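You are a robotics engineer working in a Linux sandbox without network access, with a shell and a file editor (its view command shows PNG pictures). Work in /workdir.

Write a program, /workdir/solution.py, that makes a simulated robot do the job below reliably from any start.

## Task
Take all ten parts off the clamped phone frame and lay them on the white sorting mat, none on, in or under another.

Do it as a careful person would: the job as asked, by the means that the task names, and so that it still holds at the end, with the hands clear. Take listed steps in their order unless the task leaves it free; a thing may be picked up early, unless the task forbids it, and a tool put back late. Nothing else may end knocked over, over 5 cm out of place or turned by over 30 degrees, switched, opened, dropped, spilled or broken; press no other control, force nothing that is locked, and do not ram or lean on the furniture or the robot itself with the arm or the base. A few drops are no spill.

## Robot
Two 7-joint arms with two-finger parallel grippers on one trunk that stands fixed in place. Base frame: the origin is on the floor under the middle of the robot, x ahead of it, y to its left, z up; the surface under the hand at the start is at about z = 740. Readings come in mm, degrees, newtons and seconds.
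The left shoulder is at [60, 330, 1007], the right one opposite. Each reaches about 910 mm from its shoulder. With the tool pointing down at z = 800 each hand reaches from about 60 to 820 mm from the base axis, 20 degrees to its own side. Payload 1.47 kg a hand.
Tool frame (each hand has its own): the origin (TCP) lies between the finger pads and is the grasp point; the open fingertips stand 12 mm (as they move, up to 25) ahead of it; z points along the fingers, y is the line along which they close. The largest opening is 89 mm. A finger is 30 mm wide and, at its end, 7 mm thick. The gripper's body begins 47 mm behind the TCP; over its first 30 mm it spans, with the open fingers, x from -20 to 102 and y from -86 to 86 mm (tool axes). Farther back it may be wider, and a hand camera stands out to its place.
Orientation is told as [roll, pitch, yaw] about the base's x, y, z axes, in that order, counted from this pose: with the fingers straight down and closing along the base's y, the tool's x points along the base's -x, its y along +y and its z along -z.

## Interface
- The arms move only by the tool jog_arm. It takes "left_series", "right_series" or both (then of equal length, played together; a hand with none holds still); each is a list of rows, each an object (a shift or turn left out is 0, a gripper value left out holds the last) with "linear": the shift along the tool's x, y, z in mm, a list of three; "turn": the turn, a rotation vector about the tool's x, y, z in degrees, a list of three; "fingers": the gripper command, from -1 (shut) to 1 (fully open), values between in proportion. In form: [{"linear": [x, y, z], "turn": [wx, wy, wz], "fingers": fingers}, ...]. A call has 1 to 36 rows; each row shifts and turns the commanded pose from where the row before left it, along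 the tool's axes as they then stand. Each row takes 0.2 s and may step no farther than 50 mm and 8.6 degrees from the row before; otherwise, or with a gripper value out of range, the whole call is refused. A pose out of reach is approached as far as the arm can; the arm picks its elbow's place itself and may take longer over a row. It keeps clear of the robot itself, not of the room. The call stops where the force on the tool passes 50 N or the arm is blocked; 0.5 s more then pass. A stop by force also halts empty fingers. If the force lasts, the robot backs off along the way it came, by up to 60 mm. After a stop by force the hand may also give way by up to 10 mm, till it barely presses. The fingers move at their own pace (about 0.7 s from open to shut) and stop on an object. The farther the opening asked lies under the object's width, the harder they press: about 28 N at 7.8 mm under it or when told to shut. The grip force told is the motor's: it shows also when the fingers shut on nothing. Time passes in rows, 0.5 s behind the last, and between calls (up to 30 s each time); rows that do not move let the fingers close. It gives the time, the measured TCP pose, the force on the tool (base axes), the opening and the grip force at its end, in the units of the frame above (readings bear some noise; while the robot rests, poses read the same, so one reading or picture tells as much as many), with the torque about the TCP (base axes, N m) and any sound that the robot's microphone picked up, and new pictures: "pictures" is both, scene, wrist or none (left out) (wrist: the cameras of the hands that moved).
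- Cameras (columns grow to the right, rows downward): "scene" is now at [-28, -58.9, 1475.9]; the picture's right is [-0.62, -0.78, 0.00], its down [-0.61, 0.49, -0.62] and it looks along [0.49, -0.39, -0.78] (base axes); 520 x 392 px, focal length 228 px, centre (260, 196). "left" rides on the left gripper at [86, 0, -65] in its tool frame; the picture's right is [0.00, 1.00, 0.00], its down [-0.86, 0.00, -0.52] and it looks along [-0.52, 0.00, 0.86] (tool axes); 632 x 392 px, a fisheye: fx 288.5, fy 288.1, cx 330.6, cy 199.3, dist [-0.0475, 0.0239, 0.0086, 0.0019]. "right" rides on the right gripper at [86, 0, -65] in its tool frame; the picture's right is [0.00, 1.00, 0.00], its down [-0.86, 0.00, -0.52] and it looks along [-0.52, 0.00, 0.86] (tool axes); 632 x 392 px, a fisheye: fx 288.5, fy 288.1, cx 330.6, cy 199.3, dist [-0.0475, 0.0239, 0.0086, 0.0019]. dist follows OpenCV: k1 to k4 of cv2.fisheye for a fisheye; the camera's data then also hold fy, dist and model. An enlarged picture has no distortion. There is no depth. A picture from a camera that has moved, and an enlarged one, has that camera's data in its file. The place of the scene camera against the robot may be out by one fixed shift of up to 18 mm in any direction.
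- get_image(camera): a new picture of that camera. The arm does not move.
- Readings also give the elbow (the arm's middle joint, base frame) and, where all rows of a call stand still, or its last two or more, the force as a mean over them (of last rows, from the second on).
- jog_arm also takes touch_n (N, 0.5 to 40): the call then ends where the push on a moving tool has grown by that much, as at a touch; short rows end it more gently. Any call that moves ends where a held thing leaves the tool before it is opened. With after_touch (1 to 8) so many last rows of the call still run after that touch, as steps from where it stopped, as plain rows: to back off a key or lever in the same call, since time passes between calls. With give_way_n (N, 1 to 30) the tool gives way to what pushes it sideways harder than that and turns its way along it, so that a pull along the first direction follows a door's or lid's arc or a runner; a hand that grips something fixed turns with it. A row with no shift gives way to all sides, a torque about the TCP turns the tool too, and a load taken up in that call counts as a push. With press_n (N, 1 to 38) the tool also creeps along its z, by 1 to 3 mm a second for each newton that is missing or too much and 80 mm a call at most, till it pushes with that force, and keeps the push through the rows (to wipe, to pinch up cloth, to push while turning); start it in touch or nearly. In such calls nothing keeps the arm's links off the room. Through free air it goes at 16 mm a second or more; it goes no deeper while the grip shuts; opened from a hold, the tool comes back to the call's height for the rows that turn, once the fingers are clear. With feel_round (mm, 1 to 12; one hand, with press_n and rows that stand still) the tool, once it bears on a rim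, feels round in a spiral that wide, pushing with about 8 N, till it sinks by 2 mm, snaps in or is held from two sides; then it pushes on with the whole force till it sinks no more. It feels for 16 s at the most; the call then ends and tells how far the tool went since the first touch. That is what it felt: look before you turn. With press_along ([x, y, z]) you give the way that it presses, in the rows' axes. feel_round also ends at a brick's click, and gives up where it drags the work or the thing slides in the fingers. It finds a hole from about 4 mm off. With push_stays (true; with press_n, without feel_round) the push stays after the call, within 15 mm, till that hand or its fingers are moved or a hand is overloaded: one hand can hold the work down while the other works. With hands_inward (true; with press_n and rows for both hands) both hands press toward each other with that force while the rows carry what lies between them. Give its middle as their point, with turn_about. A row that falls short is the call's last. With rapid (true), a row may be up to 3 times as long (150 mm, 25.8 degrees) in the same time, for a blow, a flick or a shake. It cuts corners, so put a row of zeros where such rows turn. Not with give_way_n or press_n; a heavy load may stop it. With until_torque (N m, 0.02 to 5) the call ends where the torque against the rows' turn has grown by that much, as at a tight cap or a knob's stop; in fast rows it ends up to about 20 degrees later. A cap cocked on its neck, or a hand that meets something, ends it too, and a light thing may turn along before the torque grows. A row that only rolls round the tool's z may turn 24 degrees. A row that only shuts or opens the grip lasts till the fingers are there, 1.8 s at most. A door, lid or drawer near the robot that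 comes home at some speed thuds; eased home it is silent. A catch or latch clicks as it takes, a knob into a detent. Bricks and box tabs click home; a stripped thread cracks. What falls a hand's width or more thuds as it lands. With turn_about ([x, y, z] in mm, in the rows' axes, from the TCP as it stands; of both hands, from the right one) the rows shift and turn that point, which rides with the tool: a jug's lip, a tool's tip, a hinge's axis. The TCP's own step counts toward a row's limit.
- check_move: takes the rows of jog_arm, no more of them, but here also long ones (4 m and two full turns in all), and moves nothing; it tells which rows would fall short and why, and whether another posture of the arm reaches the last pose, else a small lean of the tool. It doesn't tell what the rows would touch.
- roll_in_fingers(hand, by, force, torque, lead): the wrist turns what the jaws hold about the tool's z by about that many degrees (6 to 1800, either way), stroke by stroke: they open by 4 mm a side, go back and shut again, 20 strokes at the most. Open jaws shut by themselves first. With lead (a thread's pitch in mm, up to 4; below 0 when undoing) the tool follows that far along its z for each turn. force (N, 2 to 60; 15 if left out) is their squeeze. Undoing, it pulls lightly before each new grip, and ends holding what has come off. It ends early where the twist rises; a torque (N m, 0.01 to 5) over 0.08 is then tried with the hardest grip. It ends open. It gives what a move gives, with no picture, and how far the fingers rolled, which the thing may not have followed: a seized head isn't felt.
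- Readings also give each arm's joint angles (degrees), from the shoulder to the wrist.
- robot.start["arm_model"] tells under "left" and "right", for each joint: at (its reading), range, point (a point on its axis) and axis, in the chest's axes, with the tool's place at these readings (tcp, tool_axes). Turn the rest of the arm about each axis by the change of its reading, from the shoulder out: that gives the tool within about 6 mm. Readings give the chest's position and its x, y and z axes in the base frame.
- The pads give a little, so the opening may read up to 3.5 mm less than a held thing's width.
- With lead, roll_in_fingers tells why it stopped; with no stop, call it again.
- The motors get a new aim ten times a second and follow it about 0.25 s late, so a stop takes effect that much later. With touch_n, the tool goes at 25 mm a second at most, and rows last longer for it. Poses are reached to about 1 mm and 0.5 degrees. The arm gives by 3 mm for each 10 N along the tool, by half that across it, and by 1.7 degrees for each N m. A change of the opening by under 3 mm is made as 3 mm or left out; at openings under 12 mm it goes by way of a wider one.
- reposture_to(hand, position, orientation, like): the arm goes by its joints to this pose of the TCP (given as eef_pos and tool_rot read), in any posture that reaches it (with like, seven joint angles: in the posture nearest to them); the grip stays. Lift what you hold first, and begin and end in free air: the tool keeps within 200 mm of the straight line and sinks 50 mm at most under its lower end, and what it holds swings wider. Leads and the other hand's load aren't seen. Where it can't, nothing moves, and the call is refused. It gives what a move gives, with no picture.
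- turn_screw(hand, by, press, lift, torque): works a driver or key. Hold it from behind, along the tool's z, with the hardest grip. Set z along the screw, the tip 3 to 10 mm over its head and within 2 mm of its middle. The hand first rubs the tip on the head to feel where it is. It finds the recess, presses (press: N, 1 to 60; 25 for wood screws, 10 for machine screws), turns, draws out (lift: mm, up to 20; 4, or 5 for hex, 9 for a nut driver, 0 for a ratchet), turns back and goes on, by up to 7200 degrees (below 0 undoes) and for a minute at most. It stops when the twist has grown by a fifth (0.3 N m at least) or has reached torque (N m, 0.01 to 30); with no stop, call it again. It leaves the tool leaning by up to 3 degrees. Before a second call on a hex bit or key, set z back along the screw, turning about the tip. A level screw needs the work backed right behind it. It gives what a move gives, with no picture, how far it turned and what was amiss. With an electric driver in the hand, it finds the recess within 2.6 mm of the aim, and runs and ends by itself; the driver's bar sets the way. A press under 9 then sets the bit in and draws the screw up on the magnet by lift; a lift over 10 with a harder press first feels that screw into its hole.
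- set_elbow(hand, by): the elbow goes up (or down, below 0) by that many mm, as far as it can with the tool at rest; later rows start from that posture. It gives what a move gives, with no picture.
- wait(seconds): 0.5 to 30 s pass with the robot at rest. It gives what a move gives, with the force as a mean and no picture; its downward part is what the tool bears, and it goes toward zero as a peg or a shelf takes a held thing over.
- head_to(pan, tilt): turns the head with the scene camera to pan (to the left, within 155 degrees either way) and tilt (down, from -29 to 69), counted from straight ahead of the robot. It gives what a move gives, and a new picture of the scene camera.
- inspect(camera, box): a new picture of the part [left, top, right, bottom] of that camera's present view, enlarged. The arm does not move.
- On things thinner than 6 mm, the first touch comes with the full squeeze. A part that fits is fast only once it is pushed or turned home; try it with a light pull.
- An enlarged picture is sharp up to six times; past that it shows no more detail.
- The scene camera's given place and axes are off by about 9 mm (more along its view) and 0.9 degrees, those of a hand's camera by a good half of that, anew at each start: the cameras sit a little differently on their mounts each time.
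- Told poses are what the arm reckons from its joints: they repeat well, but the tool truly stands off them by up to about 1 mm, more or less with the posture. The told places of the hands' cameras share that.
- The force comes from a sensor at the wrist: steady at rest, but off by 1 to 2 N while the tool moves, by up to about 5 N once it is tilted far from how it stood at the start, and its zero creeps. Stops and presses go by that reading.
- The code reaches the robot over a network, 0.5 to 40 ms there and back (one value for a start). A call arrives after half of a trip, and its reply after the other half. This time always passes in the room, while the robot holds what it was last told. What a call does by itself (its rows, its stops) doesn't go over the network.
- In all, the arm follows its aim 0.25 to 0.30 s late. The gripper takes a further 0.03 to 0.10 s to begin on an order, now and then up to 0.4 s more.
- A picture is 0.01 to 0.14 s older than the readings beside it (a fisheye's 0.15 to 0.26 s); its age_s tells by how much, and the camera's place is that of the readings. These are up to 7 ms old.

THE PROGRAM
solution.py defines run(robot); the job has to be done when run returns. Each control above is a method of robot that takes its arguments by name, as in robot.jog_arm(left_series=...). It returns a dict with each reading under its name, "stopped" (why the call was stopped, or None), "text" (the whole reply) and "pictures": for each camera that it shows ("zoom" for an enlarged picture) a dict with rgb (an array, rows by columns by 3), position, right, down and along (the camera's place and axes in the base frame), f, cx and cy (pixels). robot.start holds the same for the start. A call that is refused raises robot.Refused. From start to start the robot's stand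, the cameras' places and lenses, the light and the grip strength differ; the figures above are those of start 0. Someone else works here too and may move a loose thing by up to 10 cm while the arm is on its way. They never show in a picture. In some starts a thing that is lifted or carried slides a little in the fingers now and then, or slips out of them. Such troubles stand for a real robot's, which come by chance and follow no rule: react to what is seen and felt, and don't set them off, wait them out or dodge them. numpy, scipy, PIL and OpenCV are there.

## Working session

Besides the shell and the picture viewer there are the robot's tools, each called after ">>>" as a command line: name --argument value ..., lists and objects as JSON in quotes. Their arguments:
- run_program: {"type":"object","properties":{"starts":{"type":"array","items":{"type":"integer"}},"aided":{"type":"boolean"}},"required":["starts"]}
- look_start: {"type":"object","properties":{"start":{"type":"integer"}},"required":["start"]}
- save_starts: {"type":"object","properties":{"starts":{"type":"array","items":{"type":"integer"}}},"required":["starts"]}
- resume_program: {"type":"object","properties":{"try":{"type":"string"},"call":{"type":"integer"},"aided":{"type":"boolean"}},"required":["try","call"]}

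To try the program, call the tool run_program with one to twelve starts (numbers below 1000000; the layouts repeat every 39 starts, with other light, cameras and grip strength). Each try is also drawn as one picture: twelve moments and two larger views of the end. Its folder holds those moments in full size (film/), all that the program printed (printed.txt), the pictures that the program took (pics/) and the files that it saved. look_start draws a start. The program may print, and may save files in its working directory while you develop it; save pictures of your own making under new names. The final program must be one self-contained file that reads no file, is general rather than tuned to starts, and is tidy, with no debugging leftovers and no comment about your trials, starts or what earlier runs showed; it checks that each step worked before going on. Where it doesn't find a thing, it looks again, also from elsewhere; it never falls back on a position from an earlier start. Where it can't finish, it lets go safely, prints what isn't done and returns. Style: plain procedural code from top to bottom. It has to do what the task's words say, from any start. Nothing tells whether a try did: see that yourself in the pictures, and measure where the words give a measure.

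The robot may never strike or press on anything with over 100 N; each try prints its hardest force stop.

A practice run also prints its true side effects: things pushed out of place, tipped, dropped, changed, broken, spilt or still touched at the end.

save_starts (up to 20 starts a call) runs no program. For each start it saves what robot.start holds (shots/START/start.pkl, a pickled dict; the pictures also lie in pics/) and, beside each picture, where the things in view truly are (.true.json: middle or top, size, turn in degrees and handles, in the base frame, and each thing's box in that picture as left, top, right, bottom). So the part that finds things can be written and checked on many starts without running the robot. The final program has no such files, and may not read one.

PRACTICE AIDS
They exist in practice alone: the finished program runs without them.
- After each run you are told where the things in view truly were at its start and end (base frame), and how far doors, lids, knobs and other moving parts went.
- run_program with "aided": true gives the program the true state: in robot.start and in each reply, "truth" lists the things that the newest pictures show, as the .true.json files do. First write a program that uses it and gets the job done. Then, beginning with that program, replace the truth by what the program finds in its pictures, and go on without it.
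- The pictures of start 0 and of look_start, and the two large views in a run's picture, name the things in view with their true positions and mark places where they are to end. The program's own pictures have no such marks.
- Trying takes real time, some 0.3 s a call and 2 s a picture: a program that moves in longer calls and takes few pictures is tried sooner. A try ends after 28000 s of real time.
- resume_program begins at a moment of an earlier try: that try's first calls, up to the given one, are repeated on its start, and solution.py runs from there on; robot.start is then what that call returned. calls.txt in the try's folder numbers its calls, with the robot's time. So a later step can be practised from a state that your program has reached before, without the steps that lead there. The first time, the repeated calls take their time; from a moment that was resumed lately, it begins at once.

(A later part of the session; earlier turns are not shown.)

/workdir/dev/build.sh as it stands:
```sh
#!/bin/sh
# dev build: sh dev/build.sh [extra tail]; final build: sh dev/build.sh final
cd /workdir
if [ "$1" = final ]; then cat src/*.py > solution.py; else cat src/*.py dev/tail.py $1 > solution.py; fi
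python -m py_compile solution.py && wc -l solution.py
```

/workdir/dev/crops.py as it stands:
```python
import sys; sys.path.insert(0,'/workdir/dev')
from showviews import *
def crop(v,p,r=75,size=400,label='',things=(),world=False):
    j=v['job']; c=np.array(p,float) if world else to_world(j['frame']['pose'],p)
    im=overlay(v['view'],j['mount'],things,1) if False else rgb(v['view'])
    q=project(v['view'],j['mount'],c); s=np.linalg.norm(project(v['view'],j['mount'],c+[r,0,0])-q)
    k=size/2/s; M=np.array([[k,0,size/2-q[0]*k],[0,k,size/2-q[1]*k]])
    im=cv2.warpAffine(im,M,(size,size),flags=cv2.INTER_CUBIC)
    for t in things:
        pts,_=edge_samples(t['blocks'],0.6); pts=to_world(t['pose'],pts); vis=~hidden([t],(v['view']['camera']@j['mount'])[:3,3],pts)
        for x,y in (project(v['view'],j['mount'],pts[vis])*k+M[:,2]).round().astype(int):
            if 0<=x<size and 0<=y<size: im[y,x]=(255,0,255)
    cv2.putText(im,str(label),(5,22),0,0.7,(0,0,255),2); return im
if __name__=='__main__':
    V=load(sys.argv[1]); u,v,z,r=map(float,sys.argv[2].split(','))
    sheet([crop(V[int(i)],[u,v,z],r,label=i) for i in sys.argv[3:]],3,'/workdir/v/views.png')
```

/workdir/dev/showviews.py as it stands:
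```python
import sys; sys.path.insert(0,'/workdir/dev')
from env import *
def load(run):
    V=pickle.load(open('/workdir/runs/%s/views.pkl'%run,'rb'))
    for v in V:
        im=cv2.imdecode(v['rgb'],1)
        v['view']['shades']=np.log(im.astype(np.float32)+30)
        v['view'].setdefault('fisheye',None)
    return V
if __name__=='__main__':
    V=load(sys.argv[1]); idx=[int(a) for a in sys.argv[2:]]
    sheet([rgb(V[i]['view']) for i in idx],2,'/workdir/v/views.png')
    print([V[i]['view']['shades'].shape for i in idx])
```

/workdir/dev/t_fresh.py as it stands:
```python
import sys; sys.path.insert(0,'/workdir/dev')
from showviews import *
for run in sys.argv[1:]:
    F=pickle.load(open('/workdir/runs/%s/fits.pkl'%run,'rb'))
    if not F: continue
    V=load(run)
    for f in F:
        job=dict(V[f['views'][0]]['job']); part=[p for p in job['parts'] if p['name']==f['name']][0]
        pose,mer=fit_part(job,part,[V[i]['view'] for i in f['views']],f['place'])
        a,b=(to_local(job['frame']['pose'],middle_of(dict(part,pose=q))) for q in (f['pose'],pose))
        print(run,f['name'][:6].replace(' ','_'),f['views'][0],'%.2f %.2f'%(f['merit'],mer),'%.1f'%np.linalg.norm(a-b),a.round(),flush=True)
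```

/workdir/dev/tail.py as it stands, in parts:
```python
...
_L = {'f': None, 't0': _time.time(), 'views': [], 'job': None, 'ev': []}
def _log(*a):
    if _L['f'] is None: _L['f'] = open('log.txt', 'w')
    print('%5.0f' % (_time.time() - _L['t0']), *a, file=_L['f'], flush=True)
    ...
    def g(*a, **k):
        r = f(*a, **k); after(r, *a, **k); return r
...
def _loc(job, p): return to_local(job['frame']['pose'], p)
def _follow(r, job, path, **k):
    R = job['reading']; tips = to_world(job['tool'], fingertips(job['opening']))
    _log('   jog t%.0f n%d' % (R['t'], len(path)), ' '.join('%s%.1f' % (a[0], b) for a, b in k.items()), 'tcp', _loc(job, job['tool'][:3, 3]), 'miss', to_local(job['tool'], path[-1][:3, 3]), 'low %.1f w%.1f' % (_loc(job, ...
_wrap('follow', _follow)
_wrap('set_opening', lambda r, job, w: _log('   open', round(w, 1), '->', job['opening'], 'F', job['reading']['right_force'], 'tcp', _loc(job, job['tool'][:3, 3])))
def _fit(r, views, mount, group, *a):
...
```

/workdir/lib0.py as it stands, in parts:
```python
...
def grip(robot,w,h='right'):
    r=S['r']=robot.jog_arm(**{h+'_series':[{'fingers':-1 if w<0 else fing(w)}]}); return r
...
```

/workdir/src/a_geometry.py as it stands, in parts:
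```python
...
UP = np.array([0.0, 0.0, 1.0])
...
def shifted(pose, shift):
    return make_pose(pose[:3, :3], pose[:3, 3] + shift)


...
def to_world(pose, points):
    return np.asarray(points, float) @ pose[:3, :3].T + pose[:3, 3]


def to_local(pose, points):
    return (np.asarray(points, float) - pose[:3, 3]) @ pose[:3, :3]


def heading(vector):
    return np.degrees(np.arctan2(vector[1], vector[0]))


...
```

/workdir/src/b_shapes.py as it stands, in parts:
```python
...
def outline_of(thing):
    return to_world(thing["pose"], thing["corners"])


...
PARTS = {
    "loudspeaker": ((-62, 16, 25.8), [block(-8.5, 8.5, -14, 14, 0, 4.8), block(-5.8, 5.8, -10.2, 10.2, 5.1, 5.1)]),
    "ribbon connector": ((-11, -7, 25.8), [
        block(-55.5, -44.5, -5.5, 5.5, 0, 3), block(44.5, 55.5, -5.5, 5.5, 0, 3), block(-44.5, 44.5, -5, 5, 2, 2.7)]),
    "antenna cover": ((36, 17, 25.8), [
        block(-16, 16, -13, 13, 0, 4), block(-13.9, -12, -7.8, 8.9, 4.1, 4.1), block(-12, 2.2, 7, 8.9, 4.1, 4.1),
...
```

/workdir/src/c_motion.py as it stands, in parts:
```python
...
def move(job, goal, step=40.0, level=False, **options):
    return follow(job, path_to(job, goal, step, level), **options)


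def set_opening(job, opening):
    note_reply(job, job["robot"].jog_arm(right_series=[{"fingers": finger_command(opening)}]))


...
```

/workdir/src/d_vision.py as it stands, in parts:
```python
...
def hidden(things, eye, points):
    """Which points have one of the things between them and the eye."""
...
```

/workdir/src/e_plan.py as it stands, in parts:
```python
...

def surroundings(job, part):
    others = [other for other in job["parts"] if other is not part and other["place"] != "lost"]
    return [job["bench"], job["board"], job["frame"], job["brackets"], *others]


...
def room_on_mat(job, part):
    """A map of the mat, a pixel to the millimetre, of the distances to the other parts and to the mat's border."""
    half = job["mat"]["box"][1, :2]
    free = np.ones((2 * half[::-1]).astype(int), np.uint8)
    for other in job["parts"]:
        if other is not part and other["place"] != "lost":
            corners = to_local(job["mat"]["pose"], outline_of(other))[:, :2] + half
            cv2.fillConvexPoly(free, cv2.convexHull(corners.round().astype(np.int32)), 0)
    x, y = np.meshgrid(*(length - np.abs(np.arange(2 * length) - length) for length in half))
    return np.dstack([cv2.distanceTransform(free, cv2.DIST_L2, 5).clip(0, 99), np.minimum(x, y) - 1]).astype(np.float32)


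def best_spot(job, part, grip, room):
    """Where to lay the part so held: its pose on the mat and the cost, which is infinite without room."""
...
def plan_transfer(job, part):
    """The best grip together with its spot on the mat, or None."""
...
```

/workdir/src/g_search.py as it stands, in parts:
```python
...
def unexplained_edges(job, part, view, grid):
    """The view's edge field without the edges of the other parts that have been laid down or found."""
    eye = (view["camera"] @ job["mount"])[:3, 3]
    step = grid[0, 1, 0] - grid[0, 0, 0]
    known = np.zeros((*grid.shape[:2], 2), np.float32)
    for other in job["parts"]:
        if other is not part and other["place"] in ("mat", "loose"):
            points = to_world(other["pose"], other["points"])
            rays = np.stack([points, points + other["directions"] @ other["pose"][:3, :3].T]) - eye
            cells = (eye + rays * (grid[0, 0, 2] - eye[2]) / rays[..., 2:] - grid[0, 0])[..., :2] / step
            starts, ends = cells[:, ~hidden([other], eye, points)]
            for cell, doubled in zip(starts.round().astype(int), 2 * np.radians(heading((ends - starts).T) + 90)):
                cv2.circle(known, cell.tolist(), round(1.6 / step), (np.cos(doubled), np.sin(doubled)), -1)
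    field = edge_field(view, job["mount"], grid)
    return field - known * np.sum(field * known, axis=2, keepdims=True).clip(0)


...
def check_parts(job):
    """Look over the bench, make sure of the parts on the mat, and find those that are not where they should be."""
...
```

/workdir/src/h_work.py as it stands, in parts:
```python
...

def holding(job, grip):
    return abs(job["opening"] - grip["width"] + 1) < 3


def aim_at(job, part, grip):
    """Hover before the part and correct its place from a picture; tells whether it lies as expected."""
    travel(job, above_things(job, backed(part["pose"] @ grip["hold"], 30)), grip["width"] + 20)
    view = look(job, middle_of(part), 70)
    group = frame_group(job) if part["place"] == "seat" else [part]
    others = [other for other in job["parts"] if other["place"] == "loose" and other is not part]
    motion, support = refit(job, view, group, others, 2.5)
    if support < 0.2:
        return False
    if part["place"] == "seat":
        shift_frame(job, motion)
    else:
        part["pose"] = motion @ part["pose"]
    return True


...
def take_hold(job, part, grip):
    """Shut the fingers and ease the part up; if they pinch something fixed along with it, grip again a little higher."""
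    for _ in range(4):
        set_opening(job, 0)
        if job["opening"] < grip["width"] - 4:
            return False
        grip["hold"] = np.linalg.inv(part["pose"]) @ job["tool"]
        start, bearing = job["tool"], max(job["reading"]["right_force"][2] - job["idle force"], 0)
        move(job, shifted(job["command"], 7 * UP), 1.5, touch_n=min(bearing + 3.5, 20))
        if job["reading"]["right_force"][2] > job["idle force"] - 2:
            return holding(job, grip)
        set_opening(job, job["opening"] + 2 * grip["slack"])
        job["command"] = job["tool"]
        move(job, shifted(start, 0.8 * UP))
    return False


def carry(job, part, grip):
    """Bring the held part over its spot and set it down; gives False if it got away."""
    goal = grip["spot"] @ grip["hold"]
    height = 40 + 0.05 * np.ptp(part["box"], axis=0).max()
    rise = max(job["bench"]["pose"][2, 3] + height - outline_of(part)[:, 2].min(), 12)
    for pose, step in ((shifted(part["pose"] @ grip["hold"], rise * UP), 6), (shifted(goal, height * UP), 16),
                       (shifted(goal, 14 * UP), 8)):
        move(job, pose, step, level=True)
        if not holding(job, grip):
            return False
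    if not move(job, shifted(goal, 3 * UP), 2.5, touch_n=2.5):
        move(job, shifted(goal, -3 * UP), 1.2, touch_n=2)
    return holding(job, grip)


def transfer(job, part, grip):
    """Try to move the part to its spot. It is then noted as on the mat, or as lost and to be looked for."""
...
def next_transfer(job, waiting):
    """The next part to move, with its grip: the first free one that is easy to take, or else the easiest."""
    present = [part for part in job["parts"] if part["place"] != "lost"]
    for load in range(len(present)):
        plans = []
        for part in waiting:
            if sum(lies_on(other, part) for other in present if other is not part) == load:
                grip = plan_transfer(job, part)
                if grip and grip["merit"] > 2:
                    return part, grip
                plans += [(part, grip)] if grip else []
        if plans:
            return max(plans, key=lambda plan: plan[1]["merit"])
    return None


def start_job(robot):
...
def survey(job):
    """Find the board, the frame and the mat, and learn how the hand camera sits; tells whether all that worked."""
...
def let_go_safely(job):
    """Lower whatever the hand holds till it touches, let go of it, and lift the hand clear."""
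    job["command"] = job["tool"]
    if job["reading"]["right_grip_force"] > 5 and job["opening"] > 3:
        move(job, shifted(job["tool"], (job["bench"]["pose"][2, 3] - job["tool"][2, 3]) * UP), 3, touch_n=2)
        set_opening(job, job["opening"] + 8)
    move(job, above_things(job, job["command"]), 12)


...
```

```bash
cd /workdir; python - <<'E'
p='src/h_work.py'; s=open(p).read()
s=s.replace('''def holding(job, grip):
    return abs(job["opening"] - grip["width"] + 1) < 3
''','''def holding(job):
    return job["reading"]["right_grip_force"] > 3 and job["opening"] > 1
''')
s=s.replace('''        if job["reading"]["right_force"][2] > job["idle force"] - 2:
            return holding(job, grip)''','''        if job["reading"]["right_force"][2] > job["idle force"] - 2:
            return abs(job["opening"] - grip["width"] + 1) < 3''')
s=s.replace('''    """Bring the held part over its spot and set it down; gives False if it got away."""
''','''    """Bring the held part over its spot and set it down; gives False if it got away.

    The squeeze is eased first, since jaws that are told to shut would fling a part that slips.
    """
    set_opening(job, job["opening"] - 2)
''')
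s=s.replace("holding(job, grip)","holding(job)")
s=s.replace('''    if job["reading"]["right_grip_force"] > 5 and job["opening"] > 3:
''','''    if holding(job):
''')
open(p,'w').write(s)
p='src/g_search.py'; s=open(p).read()
s=s.replace('''without the edges of the other parts that have been laid down or found."""''','''without the edges of the other parts whose places are known."""''')
s=s.replace('''    for other in job["parts"]:
        if other is not part and other["place"] in ("mat", "loose"):
            points = to_world(other["pose"], other["points"])
            rays = np.stack([points, points + other["directions"] @ other["pose"][:3, :3].T]) - eye
            cells = (eye + rays * (grid[0, 0, 2] - eye[2]) / rays[..., 2:] - grid[0, 0])[..., :2] / step
            starts, ends = cells[:, ~hidden([other], eye, points)]
            for cell, doubled in zip(starts.round().astype(int), 2 * np.radians(heading((ends - starts).T) + 90)):
                cv2.circle(known, cell.tolist(), round(1.6 / step), (np.cos(doubled), np.sin(doubled)), -1)
''','''    others = other_parts(job, part)
    for other in others:
        points = to_world(other["pose"], other["points"])
        rays = np.stack([points, points + other["directions"] @ other["pose"][:3, :3].T]) - eye
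        cells = (eye + rays * (grid[0, 0, 2] - eye[2]) / rays[..., 2:] - grid[0, 0])[..., :2] / step
        starts, ends = cells[:, ~hidden(others, eye, points)]
        for cell, doubled in zip(starts.round().astype(int), 2 * np.radians(heading((ends - starts).T) + 90)):
            cv2.circle(known, cell.tolist(), round(1.2 / step), (np.cos(doubled), np.sin(doubled)), -1)
''')
open(p,'w').write(s)
p='src/e_plan.py'; s=open(p).read()
s=s.replace('''def surroundings(job, part):
    others = [other for other in job["parts"] if other is not part and other["place"] != "lost"]
    return [job["bench"], job["board"], job["frame"], job["brackets"], *others]
''','''def other_parts(job, part):
    return [other for other in job["parts"] if other is not part and other["place"] != "lost"]


def surroundings(job, part):
    return [job["bench"], job["board"], job["frame"], job["brackets"], *other_parts(job, part)]
''')
s=s.replace('''    for other in job["parts"]:
        if other is not part and other["place"] != "lost":
            corners = to_local(job["mat"]["pose"], outline_of(other))[:, :2] + half
            cv2.fillConvexPoly(free, cv2.convexHull(corners.round().astype(np.int32)), 0)
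''','''    for other in other_parts(job, part):
        corners = to_local(job["mat"]["pose"], outline_of(other))[:, :2] + half
        cv2.fillConvexPoly(free, cv2.convexHull(corners.round().astype(np.int32)), 0)
''')
open(p,'w').write(s)
p='src/h_work.py'; s=open(p).read()
s=s.replace('''    others = [other for other in job["parts"] if other["place"] == "loose" and other is not part]''','''    others = [other for other in other_parts(job, part) if other["place"] == "loose"]''')
s=s.replace('''    present = [part for part in job["parts"] if part["place"] != "lost"]
    for load in range(len(present)):''','''    for load in range(len(PARTS)):''').replace("for other in present if other is not part) == load","for other in other_parts(job, part)) == load")
open(p,'w').write(s)
p='dev/tail.py'; s=open(p).read()
s=s.replace("'->', job['opening'], 'F'","'->', job['opening'], 'grip', job['reading']['right_grip_force'], 'F'").replace("'low %.1f w%.1f' % (_loc(job, tips)[:, 2].min(), job['opening'])","'low %.1f w%.1f g%.0f' % (_loc(job, tips)[:, 2].min(), job['opening'], R['right_grip_force'])")
open(p,'w').write(s)
p='dev/t_fresh.py'; s=open(p).read()
s=s.replace("for f in F:","for f in F[:20]:"); open(p,'w').write(s)
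E
export OMP_NUM_THREADS=1; (python dev/t_fresh.py 037_start60 033_start43 033_start44 027_start8 027_start9 > v/fresh1.txt 2>&1 &  python dev/t_fresh.py 038_start60 033_start46 033_start48 035_start60 035_start61 029_start41 > v/fresh2.txt 2>&1; wait); cat v/fresh?.txt | wc -l;  cat v/fresh?.txt | awk '$4>=0.09 && ($4-$5>0.025 || $5-$4>0.025 || $6>1)'
```

```text
76
037_start60 antenn 74 0.13 0.02 7.3 [196. -79.   4.]
037_start60 antenn 77 0.13 -0.02 7.0 [195. -79.   4.]
037_start60 antenn 101 0.10 0.08 1.5 [195. -72.   3.]
037_start60 antenn 104 0.13 0.07 0.5 [195. -71.   3.]
033_start43 loudsp 12 0.24 0.19 0.2 [-49.  13.  29.]
033_start43 ribbon 21 0.25 0.23 1.5 [ 73. -31.  25.]
033_start43 vibrat 39 0.16 0.13 9.4 [-17. -35.  26.]
033_start43 earpie 84 0.19 0.16 0.9 [282. -66.   5.]
033_start44 loudsp 12 0.19 0.16 0.0 [ 42. -14.  31.]
033_start44 earpie 75 0.18 0.13 0.4 [191. -18.   6.]
027_start8 main_b 48 0.18 0.14 3.2 [111. -18.  16.]
027_start9 loudsp 12 0.21 0.15 0.1 [20. -9. 31.]
027_start9 main_b 48 0.22 0.19 0.1 [50.  0. 28.]bash:  6861 Killed                     python dev/t_fresh.py 038_start60 033_start46 033_start48 035_start60 035_start61 029_start41 > v/fresh2.txt 2>&1
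```

```bash
cd /workdir; python - <<'E'
p='dev/t_fresh.py'; s=open(p).read()
s=s.replace("    V=load(run)\n","    V=pickle.load(open('/workdir/runs/%s/views.pkl'%run,'rb'))\n    get=lambda i: dict({'fisheye':None},**V[i]['view'])|{'shades':np.log(cv2.imdecode(V[i]['rgb'],1).astype(np.float32)+30)}\n").replace("[V[i]['view'] for i in f['views']]","[get(i) for i in f['views']]")
open(p,'w').write(s)
E
export OMP_NUM_THREADS=1; (python dev/t_fresh.py 038_start60 035_start60 035_start61 029_start41 > v/fresh2.txt 2>&1 &  python dev/t_fresh.py 033_start46 033_start48 029_start48 > v/fresh3.txt 2>&1; wait); cat v/fresh[23].txt | wc -l;  cat v/fresh[23].txt | awk '$4>=0.09 && ($4-$5>0.025 || $5-$4>0.025 || $6>1)'; sh dev/build.sh
```

```text
59
038_start60 vibrat 58 0.11 0.09 3.1 [ 21. -34.  25.]
038_start60 vibrat 61 0.10 0.10 1.1 [39.  1. 25.]
038_start60 vibrat 85 0.09 0.10 4.2 [-61. -34.  25.]
038_start60 vibrat 100 0.11 0.11 5.3 [ 32. -38.  25.]
033_start46 ribbon 27 0.28 0.19 1.0 [-11.  -7.  29.]
033_start46 large_ 69 0.25 0.21 0.3 [221. -99.   7.]
033_start48 loudsp 12 0.16 0.12 0.3 [12. -2. 32.]
033_start48 main_b 42 0.19 0.16 0.2 [63. -2. 30.]
1406 solution.py
```

```bash
cd /workdir; grep "038_start60" v/fresh2.txt | tail -4; python dev/crops.py 038_start60 67,-21,26,22 112 113 114 >/dev/null; cp v/views.png v/b.png; python dev/crops.py 038_start60 38,0,23,22 70 71 72 > /dev/null; python - <<'E'
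import cv2,numpy as np
a,b=cv2.imread('/workdir/v/b.png'),cv2.imread('/workdir/v/views.png'); im=np.vstack([a,b]); cv2.imwrite('/workdir/v/a.png',cv2.resize(im,None,fx=800/im.shape[1],fy=800/im.shape[1],interpolation=cv2.INTER_AREA))
E
```

```text
038_start60 vibrat 100 0.11 0.11 5.3 [ 32. -38.  25.]
038_start60 vibrat 103 0.12 0.11 0.5 [39.  1. 25.]
038_start60 vibrat 106 0.07 -0.04 1.6 [69.  0. 27.]
038_start60 vibrat 109 0.11 0.11 0.5 [-59. -39.  25.]
```

View /workdir/v/a.png

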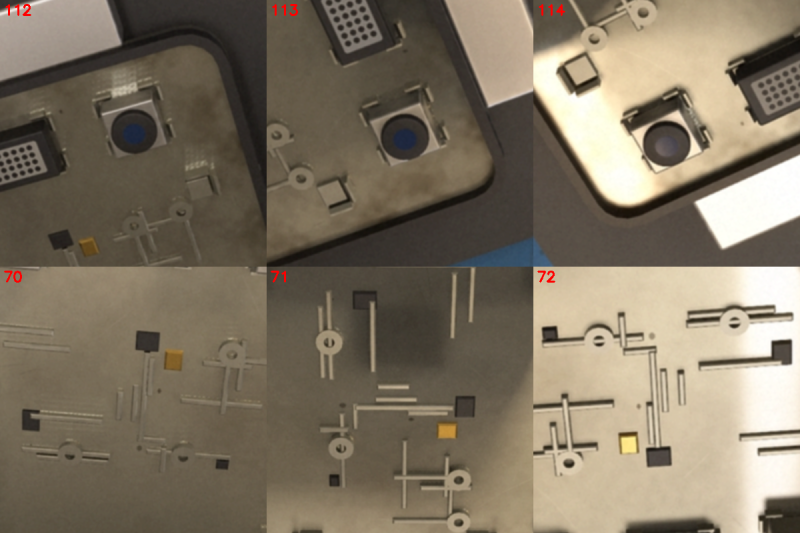

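>>> run_program --starts '[9,20,41,60,61,63]' --aided true

```text
start 9: the program ran to its end; ended at 619 s after 369 calls; force stops 0; side effects: none; picture: runs/042_start9/film.png
truly, at the start (base frame, mm): white sorting mat top [788.0, -61.0, 740.0], turned 135.0 degrees; blue charging board middle [547.0, 211.0, 764.0], turned -45.0 degrees; vibration motor middle [523.0, 187.0, 764.0], turned -45.0 degrees; green main board middle [612.0, 136.0, 764.0], turned -45.0 degrees; earpiece middle [634.0, 115.0, 764.0], turned -45.0 degrees; small camera module middle [619.0, 100.0, 765.0], turned -45.0 degrees; large camera module middle [649.0, 130.0, 765.0], turned -45.0 degrees; black pouch battery middle [574.0, 174.0, 764.0], turned -45.0 degrees; orange ribbon connector middle [573.0, 165.0, 768.0], turned -45.0 degrees; loudspeaker module middle [554.0, 217.0, 768.0], turned -45.0 degrees; antenna cover middle [624.0, 148.0, 768.0], turned -45.0 degrees; clamped phone frame middle [586.0, 162.0, 755.0], turned -45.0 degrees; blue work board middle [583.0, 158.0, 743.0], turned -45.0 degrees
truly, at the end (base frame, mm): white sorting mat top [788.0, -61.0, 740.0], turned 135.0 degrees; blue charging board middle [765.0, 54.0, 741.0], turned -46.0 degrees; vibration motor middle [742.0, -25.0, 742.0], turned -45.0 degrees; green main board middle [793.0, -42.0, 741.0], turned -46.0 degrees; earpiece middle [736.0, 14.0, 742.0], turned 44.0 degrees; small camera module middle [685.0, -37.0, 743.0], turned 45.0 degrees; large camera module middle [656.0, -65.0, 744.0], turned -45.0 degrees; black pouch battery middle [719.0, -93.0, 743.0], turned -135.0 degrees; orange ribbon connector middle [782.0, -121.0, 742.0], turned 45.0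 degrees; loudspeaker module middle [781.0, -179.0, 742.0], turned -45.0 degrees; antenna cover middle [826.0, -144.0, 742.0], turned -45.0 degrees; clamped phone frame middle [580.0, 158.0, 755.0], turned -46.0 degrees; blue work board middle [582.0, 158.0, 743.0], turned -45.0 degrees
All ten parts lie apart on the mat.
TRUE 10 seen; off: []
carry:main  locate:main + carry:main  locate:main + 592s

start 20: the program ran to its end; ended at 601 s after 344 calls; force stops 0; side effects: none; picture: runs/042_start20/film.png
truly, at the start (base frame, mm): white sorting mat top [414.0, -550.0, 740.0], turned 90.0 degrees; blue charging board middle [436.0, -188.0, 764.0], turned -90.0 degrees; vibration motor middle [402.0, -188.0, 764.0], turned -90.0 degrees; green main board middle [429.0, -286.0, 764.0], turned -90.0 degrees; earpiece middle [429.0, -317.0, 764.0], turned -90.0 degrees; small camera module middle [408.0, -317.0, 765.0], turned -90.0 degrees; large camera module middle [451.0, -317.0, 765.0], turned -90.0 degrees; black pouch battery middle [429.0, -233.0, 764.0], turned -90.0 degrees; orange ribbon connector middle [422.0, -239.0, 768.0], turned -90.0 degrees; loudspeaker module middle [445.0, -188.0, 768.0], turned -90.0 degrees; antenna cover middle [446.0, -286.0, 768.0], turned -90.0 degrees; clamped phone frame middle [429.0, -250.0, 755.0], turned -90.0 degrees; blue work board middle [424.0, -250.0, 743.0], turned -90.0 degrees
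truly, at the end (base frame, mm): white sorting mat top [414.0, -550.0, 740.0], turned 90.0 degrees; blue charging board middle [492.0, -527.0, 741.0], turned -90.0 degrees; vibration motor middle [403.0, -614.0, 742.0], turned -168.0 degrees; green main board middle [339.0, -590.0, 741.0], turned -90.0 degrees; earpiece middle [356.0, -542.0, 742.0], turned -90.0 degrees; small camera module middle [316.0, -541.0, 743.0], turned 90.0 degrees; large camera module middle [403.0, -573.0, 744.0], turned 180.0 degrees; black pouch battery middle [484.0, -590.0, 743.0], turned 89.0 degrees; orange ribbon connector middle [460.0, -654.0, 742.0], turned 180.0 degrees; loudspeaker module middle [314.0, -645.0, 742.0], turned 180.0 degrees; antenna cover middle [363.0, -646.0, 742.0], turned 180.0 degrees; clamped phone frame middle [427.0, -251.0, 755.0], turned -91.0 degrees; blue work board middle [424.0, -250.0, 743.0], turned -90.0 degrees
All ten parts lie apart on the mat.
TRUE 10 seen; off: []
carry:main  locate:main + carry:vibra locate:vibra+ 560s

start 41: the program ran to its end; ended at 479 s after 286 calls; force stops 0; side effects: none; picture: runs/042_start41/film.png
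truly, at the start (base frame, mm): white sorting mat top [858.0, -202.0, 740.0], turned 135.0 degrees; blue charging board middle [618.0, 69.0, 764.0], turned -45.0 degrees; vibration motor middle [594.0, 45.0, 764.0], turned -45.0 degrees; green main board middle [682.0, -5.0, 764.0], turned -45.0 degrees; earpiece middle [704.0, -27.0, 764.0], turned -45.0 degrees; small camera module middle [689.0, -42.0, 765.0], turned -45.0 degrees; large camera module middle [720.0, -11.0, 765.0], turned -45.0 degrees; black pouch battery middle [645.0, 33.0, 764.0], turned -45.0 degrees; orange ribbon connector middle [644.0, 23.0, 768.0], turned -45.0 degrees; loudspeaker module middle [624.0, 76.0, 768.0], turned -45.0 degrees; antenna cover middle [694.0, 7.0, 768.0], turned -45.0 degrees; clamped phone frame middle [657.0, 20.0, 755.0], turned -45.0 degrees; blue work board middle [653.0, 17.0, 743.0], turned -45.0 degrees
truly, at the end (base frame, mm): white sorting mat top [858.0, -202.0, 740.0], turned 135.0 degrees; blue charging board middle [865.0, -173.0, 741.0], turned -91.0 degrees; vibration motor middle [836.0, -313.0, 742.0], turned -90.0 degrees; green main board middle [728.0, -206.0, 741.0], turned -135.0 degrees; earpiece middle [818.0, -117.0, 742.0], turned 45.0 degrees; small camera module middle [853.0, -285.0, 743.0], turned 45.0 degrees; large camera module middle [865.0, -341.0, 744.0], turned -135.0 degrees; black pouch battery middle [775.0, -160.0, 743.0], turned -45.0 degrees; orange ribbon connector middle [841.0, -251.0, 742.0], turned 45.0 degrees; loudspeaker module middle [768.0, -246.0, 742.0], turned -135.0 degrees; antenna cover middle [813.0, -212.0, 742.0], turned 45.0 degrees; clamped phone frame middle [654.0, 19.0, 755.0], turned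 -45.0 degrees; blue work board middle [653.0, 17.0, 743.0], turned -45.0 degrees
All ten parts lie apart on the mat.
TRUE 10 seen; off: []
carry:batte locate:batte+ 474s

start 60: the program ran to its end; ended at 494 s after 284 calls; force stops 0; side effects: none; picture: runs/042_start60/film.png
truly, at the start (base frame, mm): white sorting mat top [823.0, -238.0, 740.0], turned 135.0 degrees; blue charging board middle [583.0, 34.0, 764.0], turned -45.0 degrees; vibration motor middle [559.0, 10.0, 764.0], turned -45.0 degrees; green main board middle [647.0, -40.0, 764.0], turned -45.0 degrees; earpiece middle [669.0, -62.0, 764.0], turned -45.0 degrees; small camera module middle [654.0, -77.0, 765.0], turned -45.0 degrees; large camera module middle [684.0, -47.0, 765.0], turned -45.0 degrees; black pouch battery middle [610.0, -3.0, 764.0], turned -45.0 degrees; orange ribbon connector middle [609.0, -12.0, 768.0], turned -45.0 degrees; loudspeaker module middle [589.0, 40.0, 768.0], turned -45.0 degrees; antenna cover middle [659.0, -28.0, 768.0], turned -45.0 degrees; clamped phone frame middle [622.0, -15.0, 755.0], turned -45.0 degrees; blue work board middle [618.0, -18.0, 743.0], turned -45.0 degrees
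truly, at the end (base frame, mm): white sorting mat top [823.0, -238.0, 740.0], turned 135.0 degrees; blue charging board middle [817.0, -140.0, 741.0], turned -45.0 degrees; vibration motor middle [813.0, -361.0, 742.0], turned -144.0 degrees; green main board middle [834.0, -236.0, 741.0], turned -45.0 degrees; earpiece middle [749.0, -299.0, 742.0], turned 135.0 degrees; small camera module middle [851.0, -287.0, 743.0], turned 45.0 degrees; large camera module middle [688.0, -237.0, 744.0], turned -135.0 degrees; black pouch battery middle [766.0, -202.0, 743.0], turned -45.0 degrees; orange ribbon connector middle [816.0, -310.0, 742.0], turned -45.0 degrees; loudspeaker module middle [778.0, -327.0, 742.0], turned -135.0 degrees; antenna cover middle [727.0, -264.0, 742.0], turned -45.0 degrees; clamped phone frame middle [620.0, -16.0, 755.0], turned -45.0 degrees; blue work board middle [618.0, -18.0, 743.0], turned -45.0 degrees
All ten parts lie apart on the mat.
TRUE 10 seen; off: []
unwind carry:batte locate:batte+ 475s

start 61: the program ran to its end; ended at 612 s after 382 calls; force stops 0; side effects: none; picture: runs/042_start61/film.png
truly, at the start (base frame, mm): white sorting mat top [858.0, -202.0, 740.0], turned 135.0 degrees; blue charging board middle [618.0, 69.0, 764.0], turned -45.0 degrees; green main board middle [682.0, -5.0, 764.0], turned -45.0 degrees; large camera module middle [720.0, -11.0, 765.0], turned -45.0 degrees; black pouch battery middle [645.0, 33.0, 764.0], turned -45.0 degrees; orange ribbon connector middle [644.0, 23.0, 768.0], turned -45.0 degrees; loudspeaker module middle [624.0, 76.0, 768.0], turned -45.0 degrees; antenna cover middle [694.0, 7.0, 768.0], turned -45.0 degrees; clamped phone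 frame middle [657.0, 20.0, 755.0], turned -45.0 degrees; blue work board middle [653.0, 17.0, 743.0], turned -45.0 degrees
truly, at the end (base frame, mm): white sorting mat top [858.0, -202.0, 740.0], turned 135.0 degrees; blue charging board middle [893.0, -257.0, 741.0], turned -90.0 degrees; vibration motor middle [836.0, -313.0, 742.0], turned -116.0 degrees; green main board middle [745.0, -189.0, 741.0], turned -45.0 degrees; earpiece middle [853.0, -185.0, 742.0], turned 45.0 degrees; small camera module middle [852.0, -342.0, 743.0], turned -45.0 degrees; large camera module middle [893.0, -303.0, 744.0], turned -89.0 degrees; black pouch battery middle [825.0, -122.0, 743.0], turned 45.0 degrees; orange ribbon connector middle [842.0, -251.0, 742.0], turned 44.0 degrees; loudspeaker module middle [768.0, -245.0, 742.0], turned -135.0 degrees; antenna cover middle [808.0, -206.0, 742.0], turned 45.0 degrees; clamped phone frame middle [656.0, 20.0, 755.0], turned -44.0 degrees; blue work board middle [653.0, 17.0, 743.0], turned -45.0 degrees
All ten parts lie apart on the mat.
TRUE 10 seen; off: []
carry:batte locate:batte+ carry:vibra locate:vibra+ carry:vibra locate:vibra+ locate:large+ 580s

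start 63: the program ran to its end; ended at 413 s after 259 calls; force stops 0; side effects: none; picture: runs/042_start63/film.png
truly, at the start (base frame, mm): white sorting mat top [858.0, -132.0, 740.0], turned 135.0 degrees; blue charging board middle [618.0, 140.0, 764.0], turned -45.0 degrees; green main board middle [682.0, 66.0, 764.0], turned -45.0 degrees; large camera module middle [720.0, 59.0, 765.0], turned -45.0 degrees; black pouch battery middle [645.0, 103.0, 764.0], turned -45.0 degrees; orange ribbon connector middle [644.0, 94.0, 768.0], turned -45.0 degrees; loudspeaker module middle [624.0, 146.0, 768.0], turned -45.0 degrees; antenna cover middle [694.0, 78.0, 768.0], turned -45.0 degrees; clamped phone frame middle [657.0, 91.0, 755.0], turned -45.0 degrees; blue work board middle [653.0, 88.0, 743.0], turned -45.0 degrees
truly, at the end (base frame, mm): white sorting mat top [858.0, -132.0, 740.0], turned 135.0 degrees; blue charging board middle [898.0, -203.0, 741.0], turned -90.0 degrees; vibration motor middle [859.0, -265.0, 742.0], turned -91.0 degrees; green main board middle [807.0, -56.0, 741.0], turned -46.0 degrees; earpiece middle [857.0, -118.0, 742.0], turned -45.0 degrees; small camera module middle [836.0, -97.0, 743.0], turned 45.0 degrees; large camera module middle [880.0, -231.0, 744.0], turned -91.0 degrees; black pouch battery middle [750.0, -124.0, 743.0], turned -45.0 degrees; orange ribbon connector middle [852.0, -193.0, 742.0], turned 45.0 degrees; loudspeaker module middle [785.0, -181.0, 742.0], turned -45.0 degrees; antenna cover middle [830.0, -147.0, 742.0], turned -45.0 degrees; clamped phone frame middle [653.0, 88.0, 755.0], turned -45.0 degrees; blue work board middle [653.0, 88.0, 743.0],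 turned -45.0 degrees
All ten parts lie apart on the mat.
TRUE 10 seen; off: []
 411s
```

```bash
cd /workdir; python - <<'E'
import glob,re,collections
G=collections.defaultdict(list)
for f in sorted(glob.glob('runs/042*/log.txt')):
    L=open(f).read().split('\n')
    for i,l in enumerate(L):
        m=re.search(r'take_hold (.*) True',l)
        if m:
            gs=[float(re.search(r'grip ([\d.]+)',L[i+1]).group(1))]
            for x in L[i+2:i+8]:
                if ' jog ' not in x: break
                gs.append(float(re.search(r' g(\d+)',x).group(1)))
            G[m.group(1)].append('%.0f>%.0f'%(gs[0],gs[-1]))
        if re.search(r'carry .* False',l):
            j=L[i-1]; tcp=re.search(r'tcp (\[[^]]*\])',j).group(1)
            fits=[]
            for x in L[i:]:
                if 'FIT' in x: fits.append(re.search(r'merit.*?\]',x).group(0))
                if 'STATE' in x: break
            print(f[9:-8],re.sub(r' +',' ',l[7:]+' | '+tcp+' '+re.search(r'w[\d.]+ g\d+',j).group(0)+' '+j[j.find(' el ')+9:][:24]+' | '+' ; '.join(fits[:2])))
for k,v in G.items(): print(k,' '.join(v))
E
grep -h "FIT large\|fit large" runs/042_start61/log.txt | cut -c1-130 | head -5
```

```text
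start20  carry main board False | [111.26 -18.39 68.9 ] w31.6 g0 STOP 6 held thing left t | merit 0.22+0.00 at [65.1 -8.5 29.5] ; merit 0.06+0.10 at [63.9 23.3 29.9]
start20  carry vibration motor False | [-62.46 -19.42 68.5 ] w8.8 g0 | merit 0.32+0.00 at [-62.3 -26.8 24.7]
start41  carry battery False | [42.61 5.27 70.6 ] w60.5 g0 STOP 4 held thing left t | merit 0.32+0.00 at [16.2 6.8 28.1]
start60  carry battery False | [198.19 -0.42 70.8 ] w60.5 g0 STOP 15 held thing left | merit 0.37+0.12 at [181.4 -6.4 2.9]
start61  carry battery False | [243.28 15.08 69.4 ] w59.7 g0 STOP 17 held thing left | merit 0.38+0.12 at [205.4 16.4 2.2]
start61  carry vibration motor False | [-62.12 -22.74 69.3 ] w9.0 g0 | merit 0.32+0.00 at [-62.5 -27.5 24.8]
start61  carry vibration motor False | [-62.71 -22.94 70.4 ] w7.0 g0 | merit 0.32+0.00 at [-61.9 -26.8 25.1]
start9  carry main board False | [35.35 2.32 71.9 ] w32.5 g0 STOP 4 held thing left t | merit 0.23+0.00 at [35.9 -0.1 24.6] ; merit 0.04+0.00 at [ 23.2 -14.5 24.3]
start9  carry main board False | [36.21 5.45 74.1 ] w32.0 g0 STOP 4 held thing left t | merit 0.21+0.00 at [36. -0.3 24.5] ; merit 0.01+0.00 at [48.8 20.2 27.4]
loudspeaker 16>17 16>16 16>16 16>16 18>17 16>16
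ribbon connector 17>17 17>17 18>18 19>18 16>16 16>16
antenna cover 16>17 16>17 16>16 16>16 17>17 15>16
battery 16>16 16>0 16>16 17>0 16>16 16>0 16>16 16>16 16>16
main board 17>0 17>16 16>16 16>16 17>17 16>16 16>0 16>0 16>15
vibration motor 0>0 16>16 16>16 16>14 0>0 0>0 16>15 16>15 16>16
large camera 17>17 15>15 16>15 16>15 16>16 17>17 17>16
small camera 17>17 16>16 16>16 16>16 17>17 17>17
earpiece 16>16 17>17 16>17 16>16 19>18 17>16
charging board 19>18 19>18 16>16 18>18 16>16 18>19
  450    fit large camera 1 d [0.01 1.11 0.  ] [0.   0.   0.67] mount [-4.19 -1.61 -3.09] [-0.11 -0.17  0.12] s0.69
  480    fit large camera 1 d [-0.3   0.01  0.  ] [0.   0.   0.44] mount [-4.19 -1.61 -3.09] [-0.11 -0.17  0.12] s0.70
  507    fit large camera 1 d [0.14 0.42 0.  ] [0.   0.   0.37] mount [-4.19 -1.61 -3.09] [-0.11 -0.17  0.12] s0.70
  541    fit large camera 1 d [1.09 0.8  0.  ] [ 0.    0.   -0.12] mount [-4.19 -1.61 -3.09] [-0.11 -0.17  0.12] s0.02
  554   FIT large camera score 0.32 merit 0.28+0.12 at [427.8 -98.3   3.8] up [-0.02  0.    1.  ] yaw -134 v 57
```

```bash
cd /workdir; c() { sed -e 's/ q \[[^]]*\] el [0-9]*//' -e 's/ miss \[[^]]*\]//' -e 's/  */ /g' | cut -c1-150; }; grep -B5 "carry vibration motor False" runs/042_start61/log.txt | c | head -6; grep -A2 "take_hold small camera True" runs/042_start61/log.txt | c; grep -B5 "carry main board False" runs/042_start9/log.txt | c | head -6; grep "PLAN" runs/042_start61/log.txt | tail -5 | sed -e 's/ y \[.*spot/ spot/' | c; n=$(grep -n "s0.02" runs/042_start61/log.txt | head -1 | cut -d: -f1); head -$n runs/042_start61/log.txt | grep -B9 "carry .* True" | tail -8 | c;  head -$n runs/042_start61/log.txt | grep " view" | tail -5 | tr '\n' ' '
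```

```text
 327 open 0 -> 9.8 grip 28.3 F [-0.6, -0.8, 0.3] tcp [-61.77 -22.39 50.4 ]
 329 jog t312 n5 t4.3 tcp [-61.7 -22.6 56.9] low 27.9 w9.8 g28 F [-0.6, -0.2, -0.8] 
 329 take_hold vibration motor True
 330 open 7.8 -> 9.0 grip 0.1 F [-0.3, -0.4, -0.7] tcp [-61.7 -22.6 57. ]
 330 jog t314 n3 tcp [-62.12 -22.74 69.3 ] low 40.4 w9.0 g0 F [-0.6, -0.1, -0.7] 
 330 carry vibration motor False
 464 take_hold small camera True
 465 open 7.0 -> 9.4 grip 15.8 F [-0.2, -0.1, -0.4] tcp [ 63. -21.35 52.4 ]
 466 jog t474 n3 tcp [ 63.21 -21.43 69.2 ] low 40.3 w9.4 g16 F [-0.1, -0.5, -0.8] 
 253 open 0 -> 34.0 grip 28.1 F [2.4, 1.1, 2.6] tcp [35.92 2.6 51.2 ]
 255 jog t234 n5 t5.2 tcp [36.13 2.39 51.2 ] low 22.3 w34.0 g27 F [1.2, 0.0, 1.9] STOP 4 force on the tool changed by as muc
 255 take_hold main board True
 257 open 32.0 -> 34.0 grip 15.6 F [0.7, 0.4, 0.9] tcp [36.13 2.39 51.2 ]
 259 jog t237 n4 tcp [35.35 2.32 71.9 ] low 42.8 w32.5 g0 F [0.1, -0.1, 1.1] STOP 4 held thing left the tool; the comma
 259 carry main board False
 423 PLAN large camera seat m4.9 ov3.9 slack3.0 bears1 w13.0 (0, 0, 30) spot [362.49 -73.22 0. ]
 453 PLAN small camera seat m3.6 ov4.6 slack1.2 bears0 w9.0 (0, 1, -40) spot [ 393.75 -121.21 0. ]
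 483 PLAN earpiece seat m4.9 ov5.0 slack3.0 bears0 w13.0 (0, 1, -40) spot [283.1 -8.3 0. ]
 508 PLAN charging board seat m-1.0 ov2.4 slack3.0 bears1 w18.0 (0, 0, 30) spot [363.29 -33.22 3.36]
 555 PLAN large camera loose m4.9 ov5.0 slack3.0 bears0 w13.0 (0, 1, 40) spot [394.42 -65.57 0. ]
 518 take_hold charging board True
 520 open 15.2 -> 17.9 grip 18.4 F [-0.1, -0.6, 0.4] tcp [-61.21 7.31 52.2 ]
 521 jog t544 n4 tcp [-60.2 8.28 71.1 ] low 41.0 w17.9 g18 F [-0.4, -0.5, -0.3] 
 529 jog t550 n27 tcp [362.92 -37.39 73.9 ] low 43.8 w17.9 g19 F [-0.2, -0.4, -0.3] 
 530 jog t552 n4 tcp [363.2 -37.82 46.2 ] low 16.1 w17.9 g19 F [-0.4, -0.6, -0.4] 
 532 jog t553 n5 t2.5 tcp [363.27 -37.47 35.5 ] low 5.4 w17.9 g18 F [-0.3, -0.3, -0.3] 
 534 jog t555 n5 t2.0 tcp [363.34 -37.54 30.1 ] low -0.1 w17.9 g18 F [0.4, -0.2, 0.9] 
 534 carry charging board True
  504    view 52   507    view 53   511    view 54   539    view 55   541    view 56 
```

```bash
cd /workdir
cat > dev/x_fling.py <<'E'


# ---- dev: carry the small parts again and again with different squeezes; note where those that slip end up
_NAMES = {'vibration motor': 'motor', 'small camera': 'small camera', 'large camera': 'large camera', 'earpiece': 'earpiece'}
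def _true(job, part):
    T = job['robot'].get_image(camera='right').get('truth') or []
    T = T['things'] if isinstance(T, dict) else T
    return [_loc(job, np.array(t['centre'])).round() for t in T if _NAMES[part['name']] in t['name']]
_set_opening = set_opening
def set_opening(job, w):
    _set_opening(job, job['width'] - 2.5 if w == 0 and job.get('mode') == 'G' else w)
def carry(job, part, grip):
    goal = grip["spot"] @ grip["hold"]; start = part['pose'] @ grip['hold']
    rise = max(780 - outline_of(part)[:, 2].min(), 12)
    def lost(phase):
        if holding(job): return False
        at = _loc(job, (job['tool'] @ np.linalg.inv(grip['hold']))[:3, 3]).round()
        job['robot'].wait(seconds=1.5)
        _log('SLIP', job['mode'], part['name'][:5], phase, at, _true(job, part)); return True
    move(job, shifted(start, rise * UP), 6)
    if lost('rise'): return False
    if job['mode'] == 'E':
        set_opening(job, job['opening'] - 2)
        if lost('ease'): return False
    _log('HELD', job['mode'], part['name'][:5], job['reading']['right_grip_force'])
    A = job['frame']['pose'][:3, :3]; over = shifted(goal, 40 * UP)
    u = _loc(job, over[:3, 3])[0]
    for pose in (shifted(over, A @ [200 - u, 0, 0]), shifted(over, A @ [340 - u, 0, 0]), shifted(over, A @ [200 - u, 0, 0]), over):
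        move(job, pose, 16, level=True)
        if lost('way'): return False
    move(job, shifted(goal, 14 * UP), 8)
    if not move(job, shifted(goal, 3 * UP), 2.5, touch_n=2.5):
        move(job, shifted(goal, -3 * UP), 1.2, touch_n=2)
    return not lost('down')
def _view(*a): pass
def _run(robot):
    job = start_job(robot); survey(job)
    small = [p for p in job['parts'] if p['name'] in _NAMES]
    order = [small[0], small[2], small[0], small[3], small[0], small[1], small[0]]
    for k in range(_N):
        part = order[k % 7]; job['mode'] = 'FEG'[k % 3]
        if part['place'] == 'lost': continue
        part['tries'] = 8; part['failed'] = []
        grip = plan_transfer(job, part)
        if not grip: _log('NOPLAN', part['name']); continue
        job['width'] = grip['width']
        if part['place'] == 'mat': part['place'] = 'loose'
        transfer(job, part, grip)
        if part['place'] == 'lost': check_parts(job)
        del _L['views'][:-40]
def _verdict(robot): pass
_N = 105
E
sh dev/build.sh dev/x_fling.py
```

```text
1458 solution.py
```

>>> run_program --starts '[60,20]' --aided true

```text
start 60: the program ran to its end; ended at 5205 s after 2894 calls; force stops 0; side effects: none; picture: runs/043_start60/film.png
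truly, at the start (base frame, mm): white sorting mat top [823.0, -238.0, 740.0], turned 135.0 degrees; blue charging board middle [583.0, 34.0, 764.0], turned -45.0 degrees; vibration motor middle [559.0, 10.0, 764.0], turned -45.0 degrees; green main board middle [647.0, -40.0, 764.0], turned -45.0 degrees; earpiece middle [669.0, -62.0, 764.0], turned -45.0 degrees; small camera module middle [654.0, -77.0, 765.0], turned -45.0 degrees; large camera module middle [684.0, -47.0, 765.0], turned -45.0 degrees; black pouch battery middle [610.0, -3.0, 764.0], turned -45.0 degrees; orange ribbon connector middle [609.0, -12.0, 768.0], turned -45.0 degrees; loudspeaker module middle [589.0, 40.0, 768.0], turned -45.0 degrees; antenna cover middle [659.0, -28.0, 768.0], turned -45.0 degrees; clamped phone frame middle [622.0, -15.0, 755.0], turned -45.0 degrees; blue work board middle [618.0, -18.0, 743.0], turned -45.0 degrees
truly, at the end (base frame, mm): white sorting mat top [823.0, -238.0, 740.0], turned 135.0 degrees; blue charging board middle [583.0, 34.0, 764.0], turned -45.0 degrees; vibration motor middle [997.0, -457.0, 745.0], turned 11.0 degrees; green main board middle [647.0, -40.0, 764.0], turned -45.0 degrees; earpiece middle [795.0, -344.0, 742.0], turned 45.0 degrees; small camera module middle [727.0, -276.0, 743.0], turned 45.0 degrees; large camera module middle [767.0, -315.0, 744.0], turned -45.0 degrees; black pouch battery middle [609.0, -3.0, 764.0], turned -45.0 degrees; orange ribbon connector middle [609.0, -12.0, 768.0], turned -45.0 degrees; loudspeaker module middle [589.0, 40.0, 768.0], turned -45.0 degrees; antenna cover middle [659.0, -28.0, 768.0], turned -45.0 degrees; clamped phone frame middle [622.0, -15.0, 755.0], turned -45.0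 degrees; blue work board middle [618.0, -18.0, 743.0], turned -45.0 degrees
unwind locate:large+ locate:vibra+ take_hold:vibra locate:vibra+ take_hold:vibra locate:vibra+ take_hold:vibra locate:vibra+ take_hold:vibra locate:vibra+ locate:vibra+ lower_fingers:vibra locate:vibra+ locate:vibra+ take_hold:vibra locate:vibra+ take_hold:vibra locate:vibra+ locate:vibra+ take_hold:vibra locate:vibra+ locate:small+ take_hold:vibra locate:vibra+ lower_fingers:vibra locate:vibra+ take_hold:vibra locate:vibra+ locate:vibra+ take_hold:vibra locate:vibra+ take_hold:vibra locate:vibra+ locate:vibra+ 4506s

start 20: the program ran to its end; ended at 4380 s after 2335 calls; force stops 0; side effects: none; picture: runs/043_start20/film.png
truly, at the start (base frame, mm): white sorting mat top [414.0, -550.0, 740.0], turned 90.0 degrees; blue charging board middle [436.0, -188.0, 764.0], turned -90.0 degrees; vibration motor middle [402.0, -188.0, 764.0], turned -90.0 degrees; green main board middle [429.0, -286.0, 764.0], turned -90.0 degrees; earpiece middle [429.0, -317.0, 764.0], turned -90.0 degrees; small camera module middle [408.0, -317.0, 765.0], turned -90.0 degrees; large camera module middle [451.0, -317.0, 765.0], turned -90.0 degrees; black pouch battery middle [429.0, -233.0, 764.0], turned -90.0 degrees; orange ribbon connector middle [422.0, -239.0, 768.0], turned -90.0 degrees; loudspeaker module middle [445.0, -188.0, 768.0], turned -90.0 degrees; antenna cover middle [446.0, -286.0, 768.0], turned -90.0 degrees; clamped phone frame middle [429.0, -250.0, 755.0], turned -90.0 degrees; blue work board middle [424.0, -250.0, 743.0], turned -90.0 degrees
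truly, at the end (base frame, mm): white sorting mat top [414.0, -550.0, 740.0], turned 90.0 degrees; blue charging board middle [436.0, -188.0, 764.0], turned -90.0 degrees; vibration motor middle [336.0, -573.0, 742.0], turned -58.0 degrees; green main board middle [429.0, -286.0, 764.0], turned -90.0 degrees; earpiece middle [318.0, -654.0, 742.0], turned 90.0 degrees; small camera module middle [510.0, -654.0, 743.0], turned 0.0 degrees; large camera module middle [358.0, -645.0, 744.0], turned 90.0 degrees; black pouch battery middle [429.0, -233.0, 764.0], turned -90.0 degrees; orange ribbon connector middle [422.0, -239.0, 768.0], turned -90.0 degrees; loudspeaker module middle [445.0, -188.0, 768.0], turned -90.0 degrees; antenna cover middle [446.0, -286.0, 768.0], turned -90.0 degrees; blue work board middle [424.0, -250.0, 743.0], turned -90.0 degrees; clamped phone frame middle [429.0, -250.0, 755.0], turned -90.0 degrees
locate:vibra+ locate:vibra+ aim_at:vibra locate:vibra+ take_hold:vibra locate:vibra+ take_hold:vibra locate:vibra+ locate:vibra+ take_hold:vibra locate:vibra+ locate:vibra+ take_hold:vibra unwind locate:vibra+ take_hold:vibra locate:vibra+ locate:vibra+ take_hold:vibra locate:vibra+ aim_at:vibra locate:vibra+ aim_at:vibra locate:vibra+ take_hold:vibra locate:vibra+ locate:earpi+ 3840s
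```

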